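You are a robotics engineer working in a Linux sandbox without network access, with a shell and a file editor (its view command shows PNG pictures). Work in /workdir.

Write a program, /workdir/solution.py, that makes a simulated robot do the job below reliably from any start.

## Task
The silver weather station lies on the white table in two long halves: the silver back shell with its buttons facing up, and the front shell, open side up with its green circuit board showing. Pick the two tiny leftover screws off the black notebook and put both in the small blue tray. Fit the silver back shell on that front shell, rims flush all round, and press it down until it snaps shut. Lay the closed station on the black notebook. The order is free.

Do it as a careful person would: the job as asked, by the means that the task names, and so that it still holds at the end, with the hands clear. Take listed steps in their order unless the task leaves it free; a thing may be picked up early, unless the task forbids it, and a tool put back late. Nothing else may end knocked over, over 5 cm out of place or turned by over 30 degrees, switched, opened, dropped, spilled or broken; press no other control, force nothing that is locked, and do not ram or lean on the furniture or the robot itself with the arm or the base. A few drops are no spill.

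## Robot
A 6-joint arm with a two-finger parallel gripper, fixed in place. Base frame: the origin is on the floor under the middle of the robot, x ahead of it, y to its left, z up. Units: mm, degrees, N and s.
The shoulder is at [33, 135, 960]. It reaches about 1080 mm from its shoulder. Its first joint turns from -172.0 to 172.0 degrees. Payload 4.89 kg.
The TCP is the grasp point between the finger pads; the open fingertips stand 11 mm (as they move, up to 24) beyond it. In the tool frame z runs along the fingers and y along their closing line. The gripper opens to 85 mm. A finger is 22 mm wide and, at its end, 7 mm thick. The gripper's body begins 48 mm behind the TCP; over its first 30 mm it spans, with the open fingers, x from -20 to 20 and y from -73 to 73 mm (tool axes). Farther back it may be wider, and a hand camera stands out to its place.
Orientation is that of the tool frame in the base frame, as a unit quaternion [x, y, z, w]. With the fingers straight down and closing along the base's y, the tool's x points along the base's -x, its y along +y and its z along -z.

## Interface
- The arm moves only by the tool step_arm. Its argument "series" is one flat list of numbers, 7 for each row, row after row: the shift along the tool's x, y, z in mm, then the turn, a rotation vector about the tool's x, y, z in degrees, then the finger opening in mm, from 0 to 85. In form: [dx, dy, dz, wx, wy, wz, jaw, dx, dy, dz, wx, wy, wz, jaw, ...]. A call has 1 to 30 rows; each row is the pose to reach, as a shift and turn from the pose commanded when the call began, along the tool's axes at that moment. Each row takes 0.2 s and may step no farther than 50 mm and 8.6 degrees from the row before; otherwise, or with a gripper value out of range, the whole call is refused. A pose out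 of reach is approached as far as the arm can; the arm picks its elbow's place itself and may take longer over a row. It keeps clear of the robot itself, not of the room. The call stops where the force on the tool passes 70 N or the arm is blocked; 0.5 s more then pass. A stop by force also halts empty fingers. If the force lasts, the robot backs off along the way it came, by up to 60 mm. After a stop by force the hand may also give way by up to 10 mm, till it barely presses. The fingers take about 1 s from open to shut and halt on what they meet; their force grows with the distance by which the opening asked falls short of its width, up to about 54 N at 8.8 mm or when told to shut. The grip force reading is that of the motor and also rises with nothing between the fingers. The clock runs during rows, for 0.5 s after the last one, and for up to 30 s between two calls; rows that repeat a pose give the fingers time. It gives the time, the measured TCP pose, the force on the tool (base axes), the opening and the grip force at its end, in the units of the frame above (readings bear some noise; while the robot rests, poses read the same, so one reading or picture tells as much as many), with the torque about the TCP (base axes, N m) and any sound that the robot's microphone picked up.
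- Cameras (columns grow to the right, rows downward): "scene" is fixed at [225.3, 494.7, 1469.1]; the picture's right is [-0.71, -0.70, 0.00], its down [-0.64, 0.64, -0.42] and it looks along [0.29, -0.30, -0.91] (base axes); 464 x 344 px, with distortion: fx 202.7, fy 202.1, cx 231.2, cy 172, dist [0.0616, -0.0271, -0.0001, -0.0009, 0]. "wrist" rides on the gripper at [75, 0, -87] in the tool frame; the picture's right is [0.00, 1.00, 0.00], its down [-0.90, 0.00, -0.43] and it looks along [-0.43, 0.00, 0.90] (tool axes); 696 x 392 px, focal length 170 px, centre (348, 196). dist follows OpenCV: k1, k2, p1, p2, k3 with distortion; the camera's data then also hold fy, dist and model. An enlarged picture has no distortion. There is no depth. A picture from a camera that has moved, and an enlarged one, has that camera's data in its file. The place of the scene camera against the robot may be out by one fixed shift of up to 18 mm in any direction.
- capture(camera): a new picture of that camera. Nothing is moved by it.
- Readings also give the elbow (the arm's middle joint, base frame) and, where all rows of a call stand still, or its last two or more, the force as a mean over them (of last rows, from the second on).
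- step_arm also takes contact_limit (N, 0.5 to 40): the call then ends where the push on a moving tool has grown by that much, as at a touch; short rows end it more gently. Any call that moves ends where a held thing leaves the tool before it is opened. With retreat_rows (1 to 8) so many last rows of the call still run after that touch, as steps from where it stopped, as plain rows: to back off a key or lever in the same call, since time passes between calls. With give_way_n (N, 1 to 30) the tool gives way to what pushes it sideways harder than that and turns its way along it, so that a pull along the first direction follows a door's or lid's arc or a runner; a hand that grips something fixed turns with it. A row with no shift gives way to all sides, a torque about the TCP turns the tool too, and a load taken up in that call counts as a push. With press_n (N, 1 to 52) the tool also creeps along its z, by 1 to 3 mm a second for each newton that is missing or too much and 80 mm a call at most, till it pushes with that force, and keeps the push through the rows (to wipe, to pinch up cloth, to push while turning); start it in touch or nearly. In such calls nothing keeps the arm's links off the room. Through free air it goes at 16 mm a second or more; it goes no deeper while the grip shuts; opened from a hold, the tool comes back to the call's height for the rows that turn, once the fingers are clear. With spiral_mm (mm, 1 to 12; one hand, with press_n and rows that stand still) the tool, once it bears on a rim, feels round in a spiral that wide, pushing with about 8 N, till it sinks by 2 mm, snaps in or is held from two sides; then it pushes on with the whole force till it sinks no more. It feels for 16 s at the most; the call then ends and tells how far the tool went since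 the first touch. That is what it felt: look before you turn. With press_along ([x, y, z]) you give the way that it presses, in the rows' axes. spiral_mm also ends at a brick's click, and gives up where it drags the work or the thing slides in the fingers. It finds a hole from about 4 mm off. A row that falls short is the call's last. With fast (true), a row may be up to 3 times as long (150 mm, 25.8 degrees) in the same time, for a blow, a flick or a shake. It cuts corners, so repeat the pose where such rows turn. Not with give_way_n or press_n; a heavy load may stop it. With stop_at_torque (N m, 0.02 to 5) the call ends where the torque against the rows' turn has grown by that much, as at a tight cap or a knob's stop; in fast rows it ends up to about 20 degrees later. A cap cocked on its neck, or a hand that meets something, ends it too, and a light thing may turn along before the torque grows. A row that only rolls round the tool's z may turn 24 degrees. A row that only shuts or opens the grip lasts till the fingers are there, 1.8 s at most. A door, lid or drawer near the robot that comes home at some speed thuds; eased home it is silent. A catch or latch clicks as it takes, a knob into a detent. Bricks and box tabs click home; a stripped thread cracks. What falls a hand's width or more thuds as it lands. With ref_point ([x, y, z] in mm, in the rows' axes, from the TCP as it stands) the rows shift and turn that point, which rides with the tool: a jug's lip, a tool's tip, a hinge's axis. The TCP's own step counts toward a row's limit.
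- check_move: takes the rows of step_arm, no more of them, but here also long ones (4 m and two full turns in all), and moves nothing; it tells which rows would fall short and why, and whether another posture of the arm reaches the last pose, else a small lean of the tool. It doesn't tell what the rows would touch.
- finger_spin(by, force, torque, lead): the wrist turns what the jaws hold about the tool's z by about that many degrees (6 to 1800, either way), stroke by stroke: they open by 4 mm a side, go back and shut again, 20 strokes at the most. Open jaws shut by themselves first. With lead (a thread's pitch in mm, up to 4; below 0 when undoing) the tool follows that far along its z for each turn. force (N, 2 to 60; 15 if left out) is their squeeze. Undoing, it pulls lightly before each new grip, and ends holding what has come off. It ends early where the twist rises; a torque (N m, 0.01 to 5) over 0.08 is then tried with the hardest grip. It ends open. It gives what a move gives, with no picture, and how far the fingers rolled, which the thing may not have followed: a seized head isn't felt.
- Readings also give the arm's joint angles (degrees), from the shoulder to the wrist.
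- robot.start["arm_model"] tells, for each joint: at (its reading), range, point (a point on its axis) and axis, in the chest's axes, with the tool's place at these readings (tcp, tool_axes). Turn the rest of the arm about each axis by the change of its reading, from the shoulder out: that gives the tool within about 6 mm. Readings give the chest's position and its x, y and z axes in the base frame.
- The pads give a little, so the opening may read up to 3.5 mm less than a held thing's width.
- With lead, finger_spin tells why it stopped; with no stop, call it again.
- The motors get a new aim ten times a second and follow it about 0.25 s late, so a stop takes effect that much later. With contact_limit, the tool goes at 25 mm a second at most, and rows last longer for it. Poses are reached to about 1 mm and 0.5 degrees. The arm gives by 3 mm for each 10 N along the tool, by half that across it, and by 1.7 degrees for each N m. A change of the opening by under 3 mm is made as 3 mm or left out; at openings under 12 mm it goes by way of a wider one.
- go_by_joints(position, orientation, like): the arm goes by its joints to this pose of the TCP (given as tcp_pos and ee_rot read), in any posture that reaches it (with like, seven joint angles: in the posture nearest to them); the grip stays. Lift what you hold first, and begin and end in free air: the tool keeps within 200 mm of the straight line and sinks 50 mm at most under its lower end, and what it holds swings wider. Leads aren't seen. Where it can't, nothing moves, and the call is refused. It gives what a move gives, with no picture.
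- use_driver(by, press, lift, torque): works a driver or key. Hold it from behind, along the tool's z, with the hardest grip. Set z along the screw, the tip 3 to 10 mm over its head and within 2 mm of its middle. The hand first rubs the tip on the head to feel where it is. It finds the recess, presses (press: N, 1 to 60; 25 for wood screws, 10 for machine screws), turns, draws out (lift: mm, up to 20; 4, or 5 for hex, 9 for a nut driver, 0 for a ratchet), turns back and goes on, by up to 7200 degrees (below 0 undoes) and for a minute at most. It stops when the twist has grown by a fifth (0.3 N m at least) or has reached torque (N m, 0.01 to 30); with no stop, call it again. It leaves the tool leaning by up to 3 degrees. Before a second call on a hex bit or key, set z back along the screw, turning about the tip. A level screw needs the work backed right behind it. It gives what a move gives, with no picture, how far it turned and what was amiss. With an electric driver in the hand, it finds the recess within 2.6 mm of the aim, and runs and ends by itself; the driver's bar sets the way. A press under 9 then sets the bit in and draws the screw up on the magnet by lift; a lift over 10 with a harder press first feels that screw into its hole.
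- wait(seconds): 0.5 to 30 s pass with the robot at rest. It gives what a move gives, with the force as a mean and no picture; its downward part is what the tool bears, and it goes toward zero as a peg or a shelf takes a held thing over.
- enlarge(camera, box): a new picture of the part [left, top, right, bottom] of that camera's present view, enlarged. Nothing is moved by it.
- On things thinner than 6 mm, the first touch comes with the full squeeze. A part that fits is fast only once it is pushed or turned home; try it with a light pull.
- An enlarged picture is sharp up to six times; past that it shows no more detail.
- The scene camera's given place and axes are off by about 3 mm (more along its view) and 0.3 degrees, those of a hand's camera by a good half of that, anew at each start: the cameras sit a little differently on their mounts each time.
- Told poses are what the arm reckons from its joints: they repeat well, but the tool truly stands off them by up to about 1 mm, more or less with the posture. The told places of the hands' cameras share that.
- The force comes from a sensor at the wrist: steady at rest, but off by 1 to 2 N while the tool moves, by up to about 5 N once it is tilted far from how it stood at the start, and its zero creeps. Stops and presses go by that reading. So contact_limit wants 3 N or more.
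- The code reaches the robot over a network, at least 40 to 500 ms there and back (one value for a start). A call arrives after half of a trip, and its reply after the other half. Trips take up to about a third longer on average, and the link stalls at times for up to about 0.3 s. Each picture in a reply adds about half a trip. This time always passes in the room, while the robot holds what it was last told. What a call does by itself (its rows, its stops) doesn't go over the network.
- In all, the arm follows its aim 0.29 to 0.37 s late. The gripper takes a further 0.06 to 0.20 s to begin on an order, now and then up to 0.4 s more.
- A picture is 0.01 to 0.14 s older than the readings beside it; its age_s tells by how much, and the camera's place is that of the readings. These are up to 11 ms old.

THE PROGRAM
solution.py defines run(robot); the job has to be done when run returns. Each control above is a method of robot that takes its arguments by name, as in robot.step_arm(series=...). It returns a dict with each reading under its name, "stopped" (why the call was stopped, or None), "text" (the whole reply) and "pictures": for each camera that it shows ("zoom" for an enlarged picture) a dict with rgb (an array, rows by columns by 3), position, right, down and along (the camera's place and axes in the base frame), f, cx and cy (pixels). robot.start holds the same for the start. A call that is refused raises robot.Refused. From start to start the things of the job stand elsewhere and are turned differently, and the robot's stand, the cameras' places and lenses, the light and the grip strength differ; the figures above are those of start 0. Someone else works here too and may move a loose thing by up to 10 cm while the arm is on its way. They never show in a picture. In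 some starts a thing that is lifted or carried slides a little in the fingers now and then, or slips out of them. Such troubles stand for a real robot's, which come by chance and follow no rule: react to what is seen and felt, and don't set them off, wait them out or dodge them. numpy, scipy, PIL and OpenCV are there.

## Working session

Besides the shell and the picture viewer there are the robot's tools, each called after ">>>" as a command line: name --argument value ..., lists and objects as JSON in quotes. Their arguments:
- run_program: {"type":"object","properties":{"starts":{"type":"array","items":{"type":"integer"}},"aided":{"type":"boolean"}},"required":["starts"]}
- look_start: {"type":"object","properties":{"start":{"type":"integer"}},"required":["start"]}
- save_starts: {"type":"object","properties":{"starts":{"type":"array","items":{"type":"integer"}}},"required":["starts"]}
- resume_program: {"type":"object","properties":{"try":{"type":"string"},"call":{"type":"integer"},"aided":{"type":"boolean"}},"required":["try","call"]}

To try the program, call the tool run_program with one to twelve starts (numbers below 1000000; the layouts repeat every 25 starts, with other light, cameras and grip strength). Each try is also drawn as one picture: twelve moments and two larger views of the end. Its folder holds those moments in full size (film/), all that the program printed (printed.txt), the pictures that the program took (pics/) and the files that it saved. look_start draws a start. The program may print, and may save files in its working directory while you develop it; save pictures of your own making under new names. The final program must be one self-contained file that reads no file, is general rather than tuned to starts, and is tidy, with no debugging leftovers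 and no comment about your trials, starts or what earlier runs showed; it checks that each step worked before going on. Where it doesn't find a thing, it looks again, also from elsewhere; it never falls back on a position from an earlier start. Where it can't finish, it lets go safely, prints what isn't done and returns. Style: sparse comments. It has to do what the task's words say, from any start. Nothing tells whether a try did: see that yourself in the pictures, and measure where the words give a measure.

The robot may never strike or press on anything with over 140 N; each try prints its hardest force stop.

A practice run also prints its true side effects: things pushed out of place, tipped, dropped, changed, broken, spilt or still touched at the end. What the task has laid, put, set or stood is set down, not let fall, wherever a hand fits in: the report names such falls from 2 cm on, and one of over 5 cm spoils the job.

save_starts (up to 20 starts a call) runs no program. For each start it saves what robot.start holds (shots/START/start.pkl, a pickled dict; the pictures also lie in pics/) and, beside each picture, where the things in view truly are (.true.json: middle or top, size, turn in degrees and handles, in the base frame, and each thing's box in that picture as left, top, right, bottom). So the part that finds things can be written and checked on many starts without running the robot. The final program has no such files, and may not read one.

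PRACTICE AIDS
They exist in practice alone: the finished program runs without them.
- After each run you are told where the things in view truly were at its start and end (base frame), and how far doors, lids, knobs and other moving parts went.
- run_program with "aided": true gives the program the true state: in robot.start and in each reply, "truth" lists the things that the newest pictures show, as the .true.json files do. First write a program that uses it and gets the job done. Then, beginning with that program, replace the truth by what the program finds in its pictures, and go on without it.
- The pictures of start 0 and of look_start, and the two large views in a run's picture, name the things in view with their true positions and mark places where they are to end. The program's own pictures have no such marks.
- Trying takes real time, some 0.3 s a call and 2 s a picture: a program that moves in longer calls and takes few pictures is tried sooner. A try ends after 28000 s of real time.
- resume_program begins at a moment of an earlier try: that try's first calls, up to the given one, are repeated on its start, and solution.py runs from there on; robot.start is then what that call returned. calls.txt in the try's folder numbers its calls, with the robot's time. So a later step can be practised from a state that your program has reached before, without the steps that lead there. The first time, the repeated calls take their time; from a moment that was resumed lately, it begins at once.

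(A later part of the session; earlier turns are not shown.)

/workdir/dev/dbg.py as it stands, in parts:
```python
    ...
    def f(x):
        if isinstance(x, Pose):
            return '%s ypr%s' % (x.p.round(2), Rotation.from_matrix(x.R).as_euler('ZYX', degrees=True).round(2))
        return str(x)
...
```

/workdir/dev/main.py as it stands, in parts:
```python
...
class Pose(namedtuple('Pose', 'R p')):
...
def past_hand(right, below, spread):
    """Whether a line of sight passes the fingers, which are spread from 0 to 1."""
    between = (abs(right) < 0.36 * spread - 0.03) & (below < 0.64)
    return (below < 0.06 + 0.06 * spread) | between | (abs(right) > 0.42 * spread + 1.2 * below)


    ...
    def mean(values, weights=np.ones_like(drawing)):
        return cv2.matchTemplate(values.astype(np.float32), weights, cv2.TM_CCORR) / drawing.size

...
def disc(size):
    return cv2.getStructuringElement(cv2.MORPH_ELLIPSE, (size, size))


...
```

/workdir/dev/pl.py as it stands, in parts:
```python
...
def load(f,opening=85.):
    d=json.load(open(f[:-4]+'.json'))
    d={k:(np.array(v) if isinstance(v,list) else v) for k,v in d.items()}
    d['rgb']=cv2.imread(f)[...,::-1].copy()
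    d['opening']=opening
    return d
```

```bash
cd /workdir && sed -n 660,1000p dev/main.py; cat dev/build.sh; cat dev/t7.py; cat dev/pl.py; cat dev/dbg.py
```

```text
            self.carry(self.front.at_height(high), hold=0)
            self.carry(self.front.moved((SEATED + 9) * UP), step=6, hold=2)
            for gap in (6, 3.5):
                back = self.in_hand()
                self.misfit(back)  # dbg
                arm.move(self.front.moved((SEATED + gap) * UP) @ back.inverse() @ arm.aim, step=2, hold=2)
            arm.touch(8, force=5, step=0.7)
            beside, over = self.misfit(self.in_hand())
            if arm.snapped or (beside < 1.4 and over < SEATED + 1.5):
                return
        raise Trouble('the rims did not engage')

    def fit_back(self):
        if self.front is None:
            front = self.locate('front')
            self.front = Pose(level(front.yaw), front.p)
        back = self.locate('back')
        if self.home is None:
            self.home = Pose(level(back.yaw), back.p)
        self.grasp(back, 0)
        self.seat()
        self.arm.grip(OPEN)
        self.held = None

    def close_station(self):
        arm = self.arm
        if not arm.snapped:
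            self.fit_back()
        back = self.locate('back')
        beside, before = self.misfit(back)
        if not arm.snapped and (beside > 2.5 or before > SEATED + 1.5):
            raise Trouble('the back shell does not sit flush')
        arm.grip(0)
        arm.move(Pose(down(back.yaw + 180), back.p + (TIP + 6) * UP), step=15)
        if not arm.touch(16):
            raise Trouble('the fingers did not meet the shell')
        arm.press((30, 38, 45, 52))
        _, over = self.misfit(self.locate('back'))
        if over > (SHUT + 1.3 if arm.snapped else min(SHUT + 0.4, before - 0.8)):
            raise Trouble('the station did not snap shut')

    # ------------------------------------------------------------ screws

    def close_views(self, kind):
        """Yields the pose of the notebook or the tray, each time with the camera over it from another side."""
        thing = self.find(kind)
        square = wrap(thing.yaw + 90 - bearing(thing.p), 180) if kind == 'notebook' else 0
        for swing in (square, square - 30):
            self.arm.view(thing.p, 200, swing=swing)
            thing = self.seen[kind] = spot(self.arm.capture(), kind, thing.p, 130) or thing
            yield thing

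    def screws_in_tray(self):
        for tray in self.close_views('tray'):
            places = tray_contents(self.arm.zoom(tray.p, 90), tray)
            if len(places) >= min(self.placed, 2):
                break
        return places

    def over(self, kind, points, margin):
        thing = self.seen[kind]
        return (abs((points - thing.p) @ thing.R)[..., :2] < np.add(SIZES[kind], margin)).all(-1)

    def screws_in(self, pic, z):
        """The screws that a picture shows: light ones on the notebook, dark ones on the bare table."""
        book = self.seen['notebook']
        for screw in find_screws(pic, z):
            place = slide_to(pic, screw.p, TABLE + COVER + AXIS)
            others = [kind for kind in SIZES if kind in self.seen]
            if on_spiral(book, place):
                continue
            if self.over('notebook', place, -2):
                others.remove('notebook')
                likely = lightness(pic, screw) > 0.2
            else:
                place = slide_to(pic, screw.p, TABLE + AXIS)
                likely = lightness(pic, screw) < 0.05
            hidden = any(self.over(kind, point, 0)
                         for kind in others for point in (place, slide_to(pic, place, self.seen[kind].p[2])))
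            if likely and not hidden:
                yield Pose(screw.R, place)

    def survey(self, centre):
        """What may be screws round a point that is in view, from six sharp enlargements."""
        tiles = [centre + level(self.arm.aim.yaw) @ (x, y, 0) for x in (-52, 0, 52) for y in (-50, 50)]
        found = []
        for tile in tiles:
            found += [screw for screw in self.screws_in(self.arm.zoom(tile, 58), centre[2])
                      if all(apart(screw.p, other.p) > 4 for other in found)]
        return found

    def on_notebook(self, views):
        for book in islice(self.close_views('notebook'), views):
            yield from (screw for screw in self.survey(book.at(z=AXIS)) if screw.p[2] > book.p[2])

    def strays(self):
        """Yields what may be screws on the table beside the way to the tray, nearest to the last one handled first."""
        way = np.linspace(self.seen['notebook'].p, self.seen['tray'].p, 8)
        centre = np.r_[(way[0] if self.handled is None else self.handled)[:2], TABLE + AXIS]
        places = [centre + level(bearing(centre)) @ (150 * i, 190 * j, 0) for i in range(-3, 4) for j in range(-3, 4)]
        for place in sorted(places, key=lambda p: apart(p, centre)):
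            if min(apart(place, p) for p in way) < 200 and 560 < np.hypot(*place[:2]) < 1050:
                log('stray search', place.round())  # dbg
                self.arm.view(place, 200)
                yield from sorted(self.survey(place), key=lambda screw: apart(screw.p, centre))

    def plan_pinch(self, screw, clutter, bias):
        """The best reachable pose with the fingertips on the ground on both sides of a screw, or None."""
        on_table = screw.p[2] < TABLE + COVER
        free = bearing(screw.p) + 180
        rim = np.array([(x, y, 0) for x in np.linspace(-13, 13, 7) for y in np.linspace(-16, 16, 9)])
        for twist, shift, lean in PINCHES:
            yaw = free + wrap(screw.yaw + twist - free, 180)
            R = down(yaw, lean)
            if lean:    # only the pads' low corner comes down far enough, so it goes to the head
                tips = screw.at(3.4, 0, -AXIS) + level(yaw) @ (bias, 0, 0) - R @ (11, -self.skew, 0)
            else:
                tips = screw.at(0, 0, -AXIS) + R @ (shift, self.skew, 0)
            covered = (abs((clutter - tips) @ level(yaw))[:, :2] < (12, 15)).all(1).any()
            walled = any(self.over(kind, tips + rim @ level(yaw).T, 0).any() for kind in SIZES if kind in self.seen)
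            pinch = Pose(R, tips - R @ (0, 0, TIP))
            if not (on_table and (covered or walled)) and self.arm.reaches(pinch, spare=6):
                log('   pinch', twist, shift, lean)  # dbg
                return pinch
        return None

    def hover(self, screw, bias=0.0):
        """Look at a screw from just above; returns its pose and that for the pinch, or None."""
        pinch = self.plan_pinch(screw, np.empty((0, 3)), bias)
        for _ in range(4):
            if not pinch:
                return None
            self.arm.travel(pinch.moved(33 * UP), jaw=50)
            pic = self.arm.zoom(screw.p, 58)
            near = [other for other in self.screws_in(pic, screw.p[2]) if apart(other.p, screw.p) < 40]
            if not near:
                return None
            screw = min(near, key=lambda other: apart(other.p, screw.p))
            log('   screw', screw)  # dbg
            last, pinch = pinch, self.plan_pinch(screw, dark_spots(pic, screw.p), bias)
            if pinch and apart(pinch.p, last.p) < 5 and abs(wrap(pinch.yaw - last.yaw)) < 12:
                break
        return pinch and (screw, pinch)

    def pick_screw(self, screw):
        """Tells whether it is held. The fingers first close loosely, which squares the screw up between them."""
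        arm = self.arm
        for bias in (1.5, 0, 3, -1, 2, 0.7):
            sighting = self.hover(screw, bias)
            if not sighting:
                return False
            screw, pinch = sighting
            self.handled = screw.p
            arm.grip(14, hold=2)
            if arm.follow(arm.way(pinch.moved(3 * UP), 5) + [pinch.moved(3 * UP)] * 2, contact_limit=8):
                return False
            if not arm.touch(8, force=3) or abs(arm.pose.p[2] - pinch.p[2]) > 2.5:
                return False
            arm.grip(5.5)
            arm.grip(0, hold=4)
            arm.follow(arm.way(arm.aim.moved(7 * UP), 3))
            if arm.holding:
                return True
            log('MISS')  # dbg
        return False

    def fingertips_at(self, place):
        """A pose with the fingertips on the table's plane there, leaning as little as the reach allows."""
        for lean in range(0, 50, 10):
            R = down(bearing(place) + 180, lean)
            pose = Pose(R, np.r_[place[:2], TABLE] - R @ (0, 0, TIP) + 11 * np.sin(np.radians(lean)) * UP)
            if self.arm.reaches(pose.moved(LOW * UP)) and self.arm.reaches(pose):
                break
        return pose

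    def deliver_screw(self, taken):
        """Carry the held screw low, round the station, and set it on a free part of the tray's floor."""
        arm, tray = self.arm, self.seen['tray']
        used = [place - tray.p for place in taken]
        offset = max((tray.R[:, 0] * x for x in (-12, 12)), key=lambda o: min((apart(o, u) for u in used), default=0))
        for _ in range(3):
            floor = self.fingertips_at(tray.p + offset)
            arm.rise(TABLE + LOW + TIP, step=8)
            for corner in detour(self.seen['back'], arm.aim.p, floor.p) if 'back' in self.seen else ():
                arm.move(Pose(arm.aim.R, corner).at_height(arm.aim.p[2]), step=18, hold=0)
            arm.move(floor.moved(LOW * UP), step=18, hold=2)
            last, tray = tray, spot(arm.capture(), 'tray', tray.p, 130, leeway=0.15)
            if not tray:
                break
            if apart(tray.p, last.p) < 20:
                arm.touch(LOW + 3, force=3, step=1.5)
                if not arm.holding:
                    raise Trouble('the screw slipped')
                if arm.pose.p[2] < floor.p[2] + 13:
                    arm.move(arm.aim.moved(1.5 * UP), hold=0)
                    arm.grip(14)
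                    arm.rise(CLEAR, step=12)
                    return
            self.seen['tray'] = tray
        raise Trouble('the tray is not where it was')

    def clear_screws(self):
        for _ in range(5):
            taken = self.screws_in_tray()
            places = self.on_notebook(1) if len(taken) >= 2 else chain(self.on_notebook(2), self.strays())
            if not any(map(self.pick_screw, places)):
                if len(taken) >= 2 or (taken and self.placed >= 2):
                    return
                break
            try:
                self.deliver_screw(taken)
            finally:
                self.handled = self.arm.pose.p
            self.placed += 1
        raise Trouble('a screw is not in the tray')

    # ------------------------------------------------------------ laying the station

    def lay_station(self):
        arm = self.arm
        if 'notebook' not in self.seen or apart(self.seen['back'].p, self.seen['notebook'].p) > 230:
            if any(map(self.hover, self.on_notebook(1))):
                raise Trouble('a screw still lies on the notebook')
        book, top = self.seen['notebook'], self.locate('back')
        goal = Pose(level(top.yaw + wrap(book.yaw - top.yaw, 180)), book.p)
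        height = TABLE + COVER + RIM + SHUT
        self.grasp(top, 11)
        arm.move(arm.aim.moved(max(height + 14 - top.p[2], 14) * UP), step=6)
        self.in_hand()
        self.carry(goal.at_height(height + 14), hold=2)
        if not notebook_under(arm.capture(), goal):
            self.carry(self.seen['front'].at_height(height + 14))
            self.in_hand()
            raise Trouble('the notebook is not where it was')
        self.in_hand()
        for _ in range(4):
            self.carry(goal.at_height(height + 6), step=5)
            arm.touch(16, force=5)
            if self.in_hand().tilt < 1.5:
                break
        arm.grip(OPEN)
        self.held = None
        top = self.locate('back')
        if apart(top.p, book.p) > 25 or top.tilt > 2 or abs(top.p[2] - height) > 6:
            raise Trouble('the station does not lie flat on the notebook')


def attempt(job, step, tries):
    for _ in range(tries):
        try:
            log('STEP', step.__name__)  # dbg
            step()
            return True
        except (Trouble, job.arm.robot.Refused) as why:
            print(f'{step.__name__}: {why}')
            job.let_go()
    return False


def run(robot):
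    job = Job(robot)
    closed = attempt(job, job.close_station, 5)
    cleared = attempt(job, job.clear_screws, 4)
    laid = closed and attempt(job, job.lay_station, 4)
    cleared = cleared or attempt(job, job.clear_screws, 2)      # the station may have hidden a screw
    job.let_go()
    for done, what in ((closed, 'closing the station'), (cleared, 'putting both screws in the tray'),
                       (laid, 'laying the station on the notebook')):
        if not done:
            print('Not done:', what)
#!/bin/bash
cd /workdir
if [ "$1" = final ]; then grep -v '# dbg$' dev/main.py > solution.py; else cat dev/main.py dev/dbg.py "$@" > solution.py; fi
python3 -m py_compile solution.py && wc -l solution.py
exec(open('/workdir/dev/pl.py').read())
import glob
def shut(im): return im[230:260,340:356].mean()<45
T=[]
fs=[f for f in sorted(glob.glob('runs/033_start222/pics/*wrist.png')) if shut(cv2.imread(f))]
print(len(fs))
for f,o in [(fs[0],3),(fs[1],3),(fs[3],3),('runs/032_start206/pics/014_wrist.png',85)]:
    pic=load(f); im=pic['rgb'][...,::-1].copy()
    v,u=np.mgrid[:392,:696]
    m=past_hand((u-pic['cx'])/pic['f'],(v-pic['cy'])/pic['f'],o/85)
    im[cv2.morphologyEx(np.uint8(m),cv2.MORPH_GRADIENT,disc(3))>0]=(0,0,255); T.append(im)
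cv2.imwrite('pics/a.png',np.vstack([np.hstack(T[:2]),np.hstack(T[2:])]))
import json,numpy as np,cv2,sys
sys.path.insert(0,'/workdir/dev')
src=open('/workdir/dev/main.py').read()
exec(src)
def log(*a): pass
def load(f,opening=85.):
    d=json.load(open(f[:-4]+'.json'))
    d={k:(np.array(v) if isinstance(v,list) else v) for k,v in d.items()}
    d['rgb']=cv2.imread(f)[...,::-1].copy()
    d['opening']=opening
    return d


_LOG = []
def log(*a):
    def f(x):
        if isinstance(x, Pose):
            return '%s ypr%s' % (x.p.round(2), Rotation.from_matrix(x.R).as_euler('ZYX', degrees=True).round(2))
        return str(x)
    with open('log.txt', 'a') as fh:
        fh.write(' '.join(f(x) for x in a) + '\n')
```

```bash
cd /workdir && ls runs | tail -20; ls runs/033_start222; ls runs/033_start222/pics | head -60; cat runs/033_start222/calls.txt | head -5; cat runs/033_start222/pics/*wrist.json | head -30
```

```text
030_start210
030_start211
031_start15
031_start17
031_start19
031_start20
031_start21
031_start22
031_start23
031_start24
032_start20
032_start204
032_start206
032_start216
032_start219
032_start222
033_start20
033_start206
033_start215
033_start222
calls.txt
film
film.png
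log.txt
pics
printed.txt
solution.py
000_scene.json
000_scene.png
000_wrist.json
000_wrist.png
002_wrist.json
002_wrist.png
006_wrist.json
006_wrist.png
010_zoom.json
010_zoom.png
011_zoom.json
011_zoom.png
012_zoom.json
012_zoom.png
016_wrist.json
016_wrist.png
020_wrist.json
020_wrist.png
024_zoom.json
024_zoom.png
025_zoom.json
025_zoom.png
026_zoom.json
026_zoom.png
033_zoom.json
033_zoom.png
034_zoom.json
034_zoom.png
037_zoom.json
037_zoom.png
038_zoom.json
038_zoom.png
047_zoom.json
047_zoom.png
048_zoom.json
048_zoom.png
049_zoom.json
049_zoom.png
054_wrist.json
054_wrist.png
058_zoom.json
058_zoom.png
059_zoom.json
059_zoom.png
060_zoom.json
060_zoom.png
065_zoom.json
065_zoom.png
066_zoom.json
066_zoom.png
067_zoom.json
067_zoom.png
074_zoom.json
074_zoom.png
075_zoom.json
075_zoom.png
077_zoom.json
077_zoom.png
079_zoom.json
079_zoom.png
1 2.8 s step_arm
2 3.2 s capture
3 8.9 s check_move
4 11.7 s step_arm
5 12.1 s capture
{"position": [311.8, 266.5, 1133.4], "right": [-0.0014, 1.0, 0.002], "down": [0.9029, 0.0005, 0.4298], "along": [0.4298, 0.0024, -0.9029], "f": 170.2, "cx": 348.0, "cy": 196.0, "age_s": 0.101}{"position": [428.8, 282.4, 1068.8], "right": [-0.3476, 0.9376, -0.0007], "down": [0.5321, 0.198, 0.8232], "along": [0.7721, 0.2858, -0.5678], "f": 170.2, "cx": 348.0, "cy": 196.0, "age_s": 0.103}{"position": [467.0, 472.0, 1009.9], "right": [-0.7097, 0.7044, -0.0033], "down": [0.4912, 0.4983, 0.7145], "along": [0.5049, 0.5055, -0.6997], "f": 170.2, "cx": 348.0, "cy": 196.0, "age_s": 0.094}{"position": [377.2, 380.7, 1068.6], "right": [-0.5771, 0.8167, 0.0019], "down": [0.4643, 0.3262, 0.8235], "along": [0.6718, 0.4762, -0.5675], "f": 170.2, "cx": 348.0, "cy": 196.0, "age_s": 0.095}{"position": [294.2, 659.0, 1017.0], "right": [-0.912, 0.4101, -0.0024],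 "down": [0.2848, 0.6374, 0.7159], "along": [0.2952, 0.6522, -0.6982], "f": 170.2, "cx": 348.0, "cy": 196.0, "age_s": 0.089}{"position": [446.6, 526.8, 1013.4], "right": [-0.7634, 0.6459, -0.0011], "down": [0.451, 0.5344, 0.7148], "along": [0.4623, 0.5452, -0.6993], "f": 170.2, "cx": 348.0, "cy": 196.0, "age_s": 0.112}{"position": [550.5, 693.9, 1008.5], "right": [-0.781, 0.6245, -0.0019], "down": [0.4336, 0.5444, 0.718], "along": [0.4494, 0.5599, -0.696], "f": 170.2, "cx": 348.0, "cy": 196.0, "age_s": 0.111}{"position": [557.1, 694.8, 924.3], "right": [-0.7827, 0.6224, 0.0007], "down": [0.3512, 0.4407, 0.8261], "along": [0.5138, 0.6469, -0.5635], "f": 170.2, "cx": 348.0, "cy": 196.0, "age_s": 0.09}{"position": [622.3, 294.8, 1010.8], "right": [-0.4335, 0.9011, 0.0058], "down": [0.6302, 0.2985, 0.7167], "along": [0.6442, 0.3143, -0.6973], "f": 170.2, "cx": 348.0, "cy": 196.0, "age_s": 0.085}{"position": [724.9, 330.6, 969.8], "right": [-0.7095, 0.7047, 0.0027], "down": [0.6352, 0.6377, 0.4356], "along": [0.3053, 0.3107, -0.9001], "f": 170.2, "cx": 348.0, "cy": 196.0, "age_s": 0.108}{"position": [596.1, 770.2, 829.3], "right": [-0.7893, 0.614, -0.0047], "down": [0.2488, 0.327, 0.9117], "along": [0.5613, 0.7184, -0.4109], "f": 170.2, "cx": 348.0, "cy": 196.0, "age_s": 0.096}{"position": [573.1, 707.6, 849.6], "right": [-0.7776, 0.6289, -0.0008], "down": [0.353, 0.4373, 0.8271], "along": [0.5205, 0.6429, -0.562], "f": 170.2, "cx": 348.0, "cy": 196.0, "age_s": 0.093}{"position": [556.8, 701.9, 867.5], "right": [-0.7833, 0.6216, 0.0017], "down": [0.4349, 0.5462, 0.7159], "along": [0.4441, 0.5615, -0.6982], "f": 170.2, "cx": 348.0, "cy": 196.0, "age_s": 0.106}{"position": [545.7, 687.8, 1007.8], "right": [-0.7802, 0.6255, -0.003], "down": [0.4357, 0.5469, 0.7149], "along": [0.4489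, 0.5564, -0.6992], "f": 170.2, "cx": 348.0, "cy": 196.0, "age_s": 0.111}{"position": [556.3, 696.7, 923.6], "right": [-0.7789, 0.6272, -0.0026], "down": [0.3534, 0.4424, 0.8243], "along": [0.5181, 0.6411, -0.5662], "f": 170.2, "cx": 348.0, "cy": 196.0, "age_s": 0.104}{"position": [623.6, 297.7, 1012.8], "right": [-0.422, 0.9066, -0.0029], "down": [0.6341, 0.2974, 0.7138], "along": [0.648, 0.2993, -0.7004], "f": 170.2, "cx": 348.0, "cy": 196.0, "age_s": 0.096}{"position": [722.3, 330.6, 971.0], "right": [-0.7028, 0.7114, -0.0023], "down": [0.6412, 0.6349, 0.431], "along": [0.3082, 0.3014, -0.9023], "f": 170.2, "cx": 348.0, "cy": 196.0, "age_s": 0.113}{"position": [645.1, 690.7, 828.6], "right": [-0.7317, 0.6816, -0.0049], "down": [0.2824, 0.3096, 0.9079], "along": [0.6204, 0.6629, -0.419], "f": 170.2, "cx": 348.0, "cy": 196.0, "age_s": 0.111}{"position": [578.0, 734.1, 828.7], "right": [-0.7813, 0.624, -0.0062], "down": [0.2571, 0.3307, 0.908], "along": [0.5686, 0.7079, -0.4188], "f": 170.2, "cx": 348.0, "cy": 196.0, "age_s": 0.11}{"position": [539.7, 686.2, 980.4], "right": [-0.7867, 0.6174, 0.0049], "down": [0.352, 0.4422, 0.825], "along": [0.5071, 0.6507, -0.5653], "f": 170.2, "cx": 348.0, "cy": 196.0, "age_s": 0.086}{"position": [563.5, 705.5, 923.1], "right": [-0.7816, 0.6237, 0.0046], "down": [0.3559, 0.4399, 0.8245], "along": [0.5122, 0.6461, -0.5658], "f": 170.2, "cx": 348.0, "cy": 196.0, "age_s": 0.108}{"position": [526.1, 761.4, 923.4], "right": [-0.3666, 0.9303, 0.0082], "down": [0.5301, 0.2017, 0.8236], "along": [0.7646, 0.3062, -0.5672], "f": 170.2, "cx": 348.0, "cy": 196.0, "age_s": 0.088}{"position": [628.0, 296.4, 1008.5], "right": [-0.4277, 0.904, 0.0058], "down": [0.6361, 0.2964, 0.7125], "along": [0.6423, 0.3083, -0.7017], "f": 170.2, "cx": 348.0, "cy":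 196.0, "age_s": 0.114}{"position": [726.3, 330.3, 967.1], "right": [-0.7067, 0.7075, 0.0064], "down": [0.6391, 0.6345, 0.4348], "along": [0.3035, 0.3114, -0.9006], "f": 170.2, "cx": 348.0, "cy": 196.0, "age_s": 0.101}{"position": [718.6, 346.2, 967.0], "right": [-0.2601, 0.9655, 0.0085], "down": [0.8715, 0.231, 0.4327], "along": [0.4159, 0.12, -0.9015], "f": 170.2, "cx": 348.0, "cy": 196.0, "age_s": 0.088}{"position": [629.7, 297.5, 1008.9], "right": [-0.4291, 0.9032, 0.0073], "down": [0.6378, 0.2973, 0.7105], "along": [0.6396, 0.3095, -0.7037], "f": 170.2, "cx": 348.0, "cy": 196.0, "age_s": 0.09}{"position": [727.6, 331.0, 966.9], "right": [-0.7114, 0.7027, 0.007], "down": [0.6362, 0.6397, 0.4314], "along": [0.2986, 0.3114, -0.9021], "f": 170.2, "cx": 348.0, "cy": 196.0, "age_s": 0.083}{"position": [749.2, 361.4, 890.7], "right": [0.705, 0.7092, 0.0066], "down": [0.6416, -0.6416, 0.4204], "along": [0.3023, -0.2921, -0.9074], "f": 170.2, "cx": 348.0, "cy": 196.0, "age_s": 0.114}{"position": [679.7, 256.0, 1010.3], "right": [-0.3557, 0.9346, 0.0067], "down": [0.6601, 0.2462, 0.7097], "along": [0.6616, 0.2569, -0.7045], "f": 170.2, "cx": 348.0, "cy": 196.0, "age_s": 0.107}{"position": [726.8, 331.0, 968.4], "right": [-0.708, 0.7062, 0.0028], "down": [0.6384, 0.6384, 0.43], "along": [0.3019, 0.3062, -0.9028], "f": 170.2, "cx": 348.0, "cy": 196.0, "age_s": 0.096}{"position": [692.3, 412.4, 892.7], "right": [0.7056, 0.7086, -0.0011], "down": [0.6418, -0.6386, 0.4245], "along": [0.3001, -0.3003, -0.9054], "f": 170.2, "cx": 348.0, "cy": 196.0, "age_s": 0.082}
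```

```bash
cd /workdir && cat dev/z1.py; cat dev/t3.py; cat dev/t4.py; cat dev/sum.sh; cat dev/show.py; cat dev/h.py; cat dev/tr.py
```

```text
def run(robot):
    """Stale knowledge: as if the front shell, the back shell, the tray and the notebook had been moved."""
    rng = np.random.default_rng(int(robot.start['tcp_pos'][0]))
    job = Job(robot)
    def shift():
        return level(rng.uniform(0, 360)) @ (rng.uniform(30, 100), 0, 0)
    once = set()
    def first(k):
        new = k not in once; once.add(k); return new
    locate, seat, deliver, grasp = job.locate, job.seat, job.deliver_screw, job.grasp
    def my_locate(kind):
        if kind == 'back' and first('back') and 'back' in job.seen:
            d = shift(); log('FAKE back', d.round()); job.seen['back'] = job.seen['back'].moved(d)
        if kind == 'back' and job.placed >= 2 and first('book'):
            d = shift(); log('FAKE book', d.round())
            b = job.seen['notebook']; b.p[:] += d
        return locate(kind)
    def my_seat():
        if first('front'):
            d = shift(); log('FAKE front', d.round()); job.front = job.seen['front'] = job.front.moved(d)
        return seat()
    def my_deliver(taken):
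        d = shift(); log('FAKE tray', d.round()); job.seen['tray'] = job.seen['tray'].moved(d)
        return deliver([p + d for p in taken])
    job.locate, job.seat, job.deliver_screw = my_locate, my_seat, my_deliver
    for step, n in ((job.close_station, 5), (job.clear_screws, 4), (job.lay_station, 4)):
        print(step.__name__, attempt(job, step, n))
    job.let_go()
exec(open('/workdir/dev/pl.py').read())
import glob
from multiprocessing import Pool
cv2.setNumThreads(1)
T={20:((530,530),(614,732)),204:((601,531),(618,677)),206:((566,566),(555,777)),219:((495,566),(699,576)),222:((565,566),(636,791)),216:((530,460),(691,550))}
out=[]
def log(*a): out.append(a)
def one(args):
    s,f=args
    pic=load(f); fr=np.array(T[s][0],float)
    tr={'front':fr,'back':fr+(-212,212),'notebook':fr+(184,-212),'tray':np.array(T[s][1],float)}
    b=bearing(pic['along'])
    target=np.array([33,135,0.])+level(b)@(680,0,TABLE)
    line='%4d %4.0f'%(s,b)
    for k in LOOKS:
        out.clear(); p=spot(pic,k,target,380,leeway=0.5)
        sc=max(out[0][2]) if out and out[0][2] else 0
        line+=' | %s %.2f %s'%(k,sc,'-- ' if p is None else ('OK ' if apart(p.p,np.r_[tr[k],0])<20 else 'no ' if sc<LOOKS[k].least else 'BAD'))
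    return line
with Pool(2) as P:
    for l in P.map(one,[(s,f) for s in T for f in sorted(glob.glob('runs/032_start%d/pics/*wrist.png'%s))[1:]]): print(l)
exec(open('/workdir/dev/pl.py').read())
import glob,pickle
from multiprocessing import Pool
cv2.setNumThreads(1)
F={'030_start200':(566,495),'030_start201':(495,495),'030_start202':(530,531),'030_start203':(530,530),'030_start207':(530,530),'030_start208':(495,495),'030_start209':(566,566),'030_start210':(530,530),'030_start211':(566,566),
'029_start3':(530,530),'029_start8':(495,495),'029_start15':(530,531)}
def one(args):
    r,f=args
    pic=load(f)
    if pic['f']<900: return []
    fr=np.r_[F[r],0.]
    book=Pose(level(45+90),fr+(184,-212,773))
    job=Job.__new__(Job); job.seen={'notebook':book,'back':Pose(level(-45),fr+(0,0,790))}
    res=[]
    truth=[fr+(135.5,-211,774.5),fr+(227,-218,774.5)]
    got=list(job.screws_in(pic,774.5 if r[:3]=='030' else 761.5))
    for t in truth:
        u,v=project(pic,t)
        near=[g for g in got if apart(g.p,t)<6]
        got=[g for g in got if apart(g.p,t)>=6]
        if near: res.append(('hit',f,wrap(near[0].yaw+120),apart(near[0].p,t)))
        elif 45<u<650 and 45<v<347 and flatten(pic,pic['rgb'],Pose(np.eye(3),t),6,6,1)[1].all(): res.append(('MISS',f,u,v))
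    res+=[('FALSE',f,g.p.round(),g.yaw) for g in got]
    return res
with Pool(2) as P:
    R=sum(P.map(one,[(r,f) for r in F for f in sorted(glob.glob('runs/%s/pics/*zoom.png'%r))]),[])
H=np.array([r[2:] for r in R if r[0]=='hit'])
print(len(H),'hits; yaw err max',abs(H[:,0]).max().round(1),'sd',H[:,0].std().round(1))
for r in R:
    if r[0]!='hit' or abs(r[2])>8: print(r)
n=m=0
for f in sorted(glob.glob('runs/024*/data.pkl')):
    for label,pic,p,yaw in pickle.load(open(f,'rb')):
        if 'far87' in label or 'far150' in label: continue
        S=find_screws(pic,p[2]); near=[s for s in S if apart(s.p,p)<10]
        n+=1; m+=bool(near)
        if not near: print('miss',f,label)
        elif abs(wrap(near[0].yaw-yaw,180))>15: print('yaw',f,label,wrap(near[0].yaw-yaw,180).round())
print(m,n)
#!/bin/bash
cd /workdir
for d in runs/$1*; do echo "== $d $(grep -c STEP $d/log.txt) steps, seatings $(grep -c "contact_limit': 5" $d/log.txt), $(grep -h snap $d/log.txt | grep -o "press_n': [0-9]*"), islands $(grep islands $d/log.txt | tail -1 | cut -c11-)"; grep -hE 'MISS|left the tool|70 N|blocked|SHORT|thud|stray' $d/log.txt | cut -c1-130; cat $d/printed.txt | cut -c1-160 | tail -8; done
import cv2,numpy as np,glob,sys
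d=sys.argv[1]; lo=int(sys.argv[2]) if len(sys.argv)>2 else 0; hi=int(sys.argv[3]) if len(sys.argv)>3 else 999
cols=int(sys.argv[4]) if len(sys.argv)>4 else 3
d=sorted(glob.glob(f'runs/{d}*'))[0]
fs=[f for f in sorted(glob.glob(d+'/pics/*.png')) if not f.split('/')[-1].startswith('000')]
print(len(fs)); fs=fs[lo:hi]
I=[]
w=1860//cols if cols>2 else 696; h=w*392//696
for f in fs:
    im=cv2.resize(cv2.imread(f),(w,h),interpolation=cv2.INTER_AREA); cv2.putText(im,f.split('/')[-1][:-4],(5,20),0,0.6,(0,0,255),2); I.append(im)
while len(I)%cols: I.append(I[0]*0)
cv2.imwrite('pics/a.png',np.vstack([np.hstack(I[i:i+cols]) for i in range(0,len(I),cols)]))


def truth(r, tag, keys=('shell', 'screw')):
    for t in r.get('truth') or []:
        if any(k in t.get('name', '') for k in keys):
            log(tag, t['name'], t.get('centre'), t.get('yaw'), t.get('tilt'), t.get('foot_top_z'))


def resume(robot):
    r = robot.wait(seconds=0.5)
    w = robot.capture(camera='wrist'); s = robot.capture(camera='scene')
    r['pictures'] = {'wrist': w['pictures']['wrist'], 'scene': s['pictures']['scene']}
    class R:
        start = r
        def __getattr__(self, k): return getattr(robot, k)
    return Job(R())
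import sys,re,collections
for f in sys.argv[1:]:
    print(f); c=collections.OrderedDict()
    for l in open(f):
        m=re.search(r'\) held (-?[\d.]+)',l)
        if l.startswith('TRIAL') and m: c.setdefault(l.split()[1],[]).append(float(m.group(1)))
    for n,v in c.items(): print('   ',n,'%d/%d'%(sum(x>2.4 for x in v),len(v)),v)
```

```bash
cd /workdir && cat > dev/t7.py <<'EOF'
exec(open('/workdir/dev/pl.py').read())
import glob
T=[]
fs=[f for f in sorted(glob.glob('runs/03[13]_start*/pics/*wrist.png')) if (p:=json.load(open(f[:-4]+'.json')))['position'][2]<905 and p['along'][2]>-0.93]
def shut(f):
    im=cv2.imread(f); return im[225:250,335:361].mean()
L=[(f,round(shut(f)),round(json.load(open(f[:-4]+'.json'))['position'][2])) for f in fs]
for l in L: print(l)
EOF
python3 dev/t7.py
```

```text
('runs/031_start15/pics/123_wrist.png', 52, 896)
('runs/031_start15/pics/169_wrist.png', 52, 897)
('runs/031_start15/pics/222_wrist.png', 67, 895)
('runs/031_start17/pics/112_wrist.png', 67, 896)
('runs/031_start17/pics/206_wrist.png', 57, 896)
('runs/031_start17/pics/259_wrist.png', 84, 894)
('runs/031_start19/pics/106_wrist.png', 69, 897)
('runs/031_start19/pics/151_wrist.png', 73, 897)
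('runs/031_start19/pics/205_wrist.png', 89, 894)
('runs/031_start21/pics/101_wrist.png', 48, 897)
('runs/031_start21/pics/147_wrist.png', 56, 896)
('runs/031_start21/pics/199_wrist.png', 101, 894)
('runs/031_start22/pics/117_wrist.png', 53, 869)
('runs/031_start22/pics/213_wrist.png', 48, 850)
('runs/031_start22/pics/268_wrist.png', 79, 892)
('runs/031_start23/pics/130_wrist.png', 58, 896)
('runs/031_start23/pics/174_wrist.png', 53, 896)
('runs/031_start23/pics/226_wrist.png', 72, 896)
('runs/031_start24/pics/164_wrist.png', 59, 896)
('runs/031_start24/pics/218_wrist.png', 80, 894)
('runs/033_start20/pics/164_wrist.png', 72, 884)
('runs/033_start20/pics/169_wrist.png', 62, 884)
('runs/033_start20/pics/218_wrist.png', 85, 883)
('runs/033_start20/pics/733_wrist.png', 85, 895)
('runs/033_start206/pics/155_wrist.png', 72, 895)
('runs/033_start206/pics/216_wrist.png', 66, 897)
('runs/033_start206/pics/392_wrist.png', 56, 897)
('runs/033_start206/pics/422_wrist.png', 72, 895)
('runs/033_start215/pics/162_wrist.png', 48, 896)
('runs/033_start215/pics/281_wrist.png', 48, 884)
('runs/033_start215/pics/286_wrist.png', 43, 896)
('runs/033_start215/pics/339_wrist.png', 83, 894)
('runs/033_start222/pics/230_wrist.png', 61, 829)
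('runs/033_start222/pics/237_wrist.png', 73, 850)
('runs/033_start222/pics/243_wrist.png', 73, 868)
('runs/033_start222/pics/293_wrist.png', 69, 829)
('runs/033_start222/pics/302_wrist.png', 40, 829)
('runs/033_start222/pics/438_wrist.png', 96, 891)
('runs/033_start222/pics/471_wrist.png', 95, 893)
```

```bash
cd /workdir && cat > dev/t7.py <<'EOF'
exec(open('/workdir/dev/pl.py').read())
T=[]
for f,o in [('runs/031_start15/pics/123_wrist.png',3),('runs/031_start22/pics/213_wrist.png',3),('runs/033_start222/pics/230_wrist.png',3),('runs/033_start215/pics/162_wrist.png',3),('runs/031_start15/pics/222_wrist.png',72),('runs/032_start206/pics/014_wrist.png',85)]:
    pic=load(f); im=pic['rgb'][...,::-1].copy()
    v,u=np.mgrid[:392,:696]
    m=past_hand((u-pic['cx'])/pic['f'],(v-pic['cy'])/pic['f'],o/85)
    im[cv2.morphologyEx(np.uint8(m),cv2.MORPH_GRADIENT,disc(3))>0]=(0,0,255); T.append(im)
cv2.imwrite('pics/a.png',np.vstack([np.hstack(T[i:i+2]) for i in (0,2,4)]))
EOF
python3 dev/t7.py
```

```text
(no output)
```

View /workdir/pics/a.png

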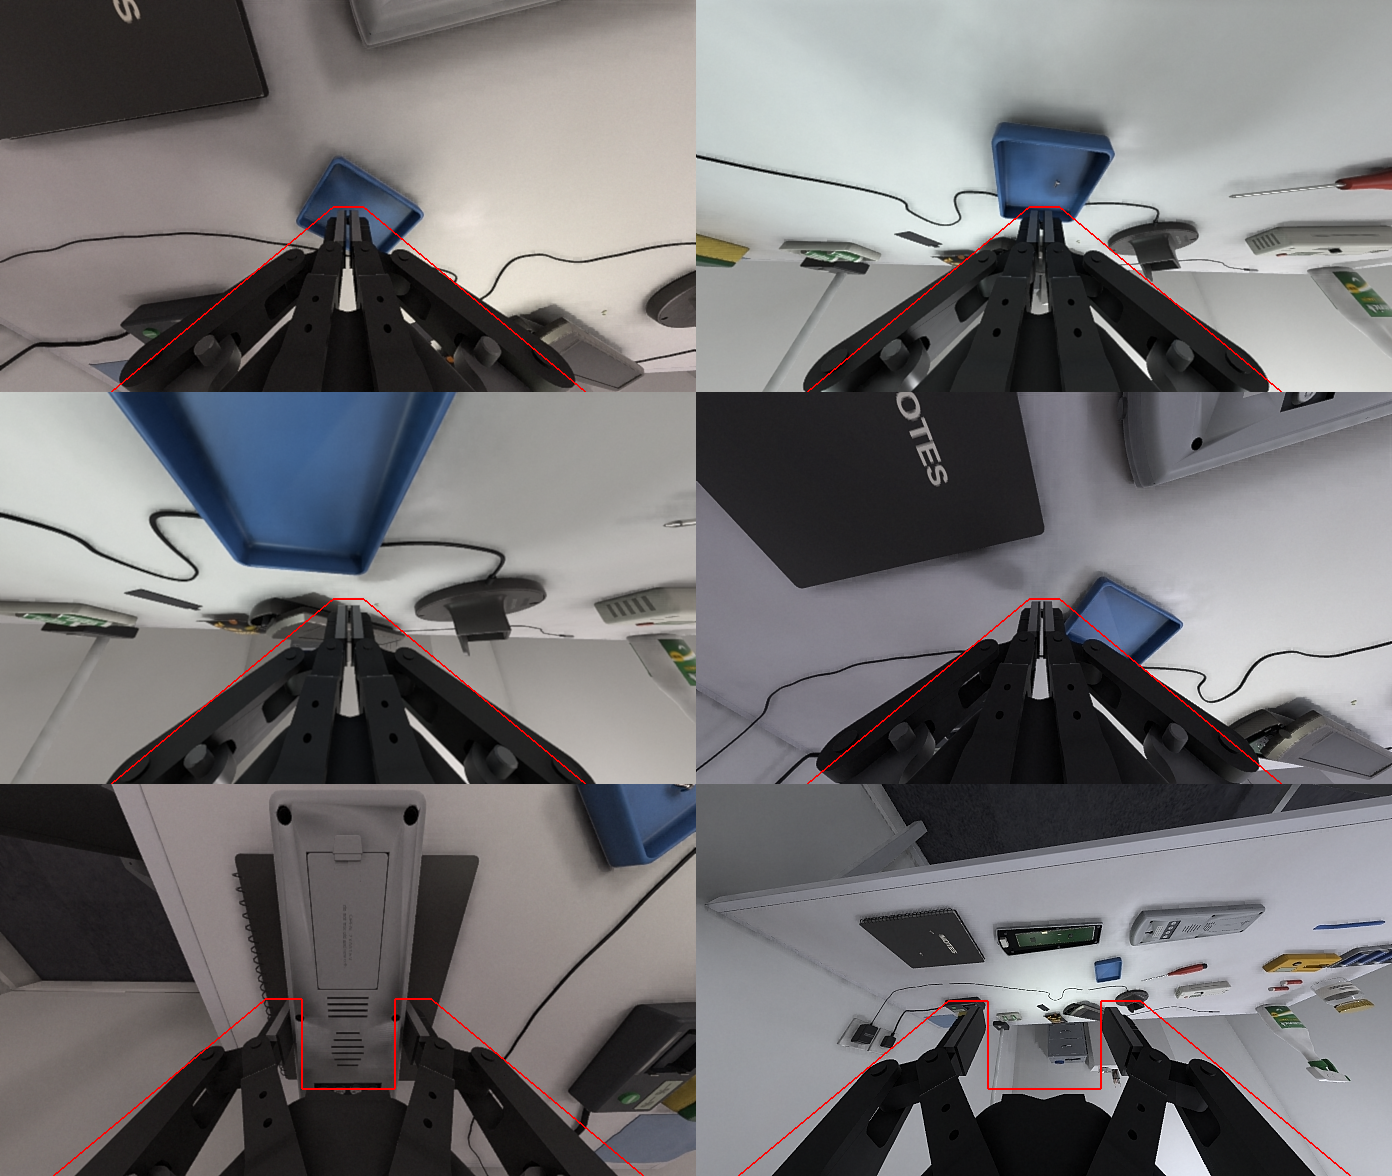

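```bash
cd /workdir && grep -n -A8 "^def flatten" dev/main_v3pre.py; grep -B1 "held" runs/031_start15/log.txt | grep fit | head; grep -B1 "held" runs/031_start21/log.txt | grep fit | head; cat > /tmp/v.py <<'EOF'
import cv2,numpy as np
a=cv2.imread('runs/031_start15/pics/222_wrist.png')[190:330,228:468]; b=cv2.imread('runs/032_start206/pics/014_wrist.png')[190:330,228:468]
T=[]
for im in (a,b):
    im=cv2.resize(im,None,fx=4,fy=4,interpolation=cv2.INTER_CUBIC)
    for r in np.arange(-0.6,0.61,0.1):
        x=int((348+170*r-228)*4); cv2.line(im,(x,0),(x,559),(0,200,255),1); cv2.putText(im,'%.1f'%r,(x,12),0,0.4,(0,0,255))
    for r in np.arange(0,0.8,0.1):
        y=int((196+170*r-190)*4); cv2.line(im,(0,y),(959,y),(0,200,255),1); cv2.putText(im,'%.1f'%r,(0,y),0,0.4,(0,0,255))
    T.append(im)
cv2.imwrite('pics/a.png',np.vstack(T))
EOF
python3 /tmp/v.py
```

```text
134:def flatten(pic, image, plane, a, b, res):
135-    """The image as it lies on a plane, and where that plane is in view past the hand."""
136-    x, y = grid(a, b, res)
137-    uv = project(pic, plane.p + x[..., None] * plane.R[:, 0] + y[..., None] * plane.R[:, 1]) - 0.5
138-    u, v = np.clip(uv, -1, 9999).astype(np.float32).transpose(2, 0, 1)
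139-    across, along = (u - pic['cx']) / pic['f'], (v - pic['cy']) / pic['f']
140-    seen = (u > 0) & (u < image.shape[1] - 1) & (v > 0) & (v < image.shape[0] - 1)
141-    seen &= (along < 0.12) | ((abs(across) < 0.33) & (along < 0.64))
142-    return cv2.remap(image, u, v, cv2.INTER_LINEAR, borderMode=cv2.BORDER_REPLICATE), seen
   fit back 6 6 0.26 [317.77 742.04 808.3 ] ypr[-45.14   0.06  -1.08]
   fit back 6 6 0.25 [529.37 530.39 798.54] ypr[-4.507e+01 -4.000e-02 -1.200e-01]
   fit back 6 6 0.27 [529.91 531.07 795.97] ypr[-4.508e+01 -2.000e-02 -9.000e-02]
   fit back 6 6 0.32 [530.07 530.93 790.71] ypr[-45.55   0.13   0.06]
   fit back 6 6 0.29 [530.63 531.02 817.44] ypr[-45.32   0.18   0.05]
   fit back 6 6 0.42 [714.05 316.62 818.39] ypr[-44.81  -0.1   -0.25]
   fit back 6 6 0.38 [714.9  317.47 802.86] ypr[-4.476e+01  3.000e-02 -3.300e-01]
   fit back 6 6 0.23 [314.05 740.9  808.64] ypr[-45.23   0.1   -1.23]
   fit back 6 6 0.27 [527.53 529.98 802.5 ] ypr[-45.23  -0.12  -0.24]
   fit back 6 6 0.26 [527.52 530.05 800.23] ypr[-44.74  -0.08   0.24]
   fit back 6 6 0.23 [527.64 530.27 794.33] ypr[-44.7    0.07   0.  ]
   fit back 5 5 0.21 [526.23 528.62 816.58] ypr[-44.48   0.2   -0.19]
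   fit back 5 5 0.19 [714.96 315.01 817.93] ypr[-45.34  -0.05  -0.12]
   fit back 5 5 0.22 [714.09 314.19 806.16] ypr[-45.39   0.07  -0.09]
```

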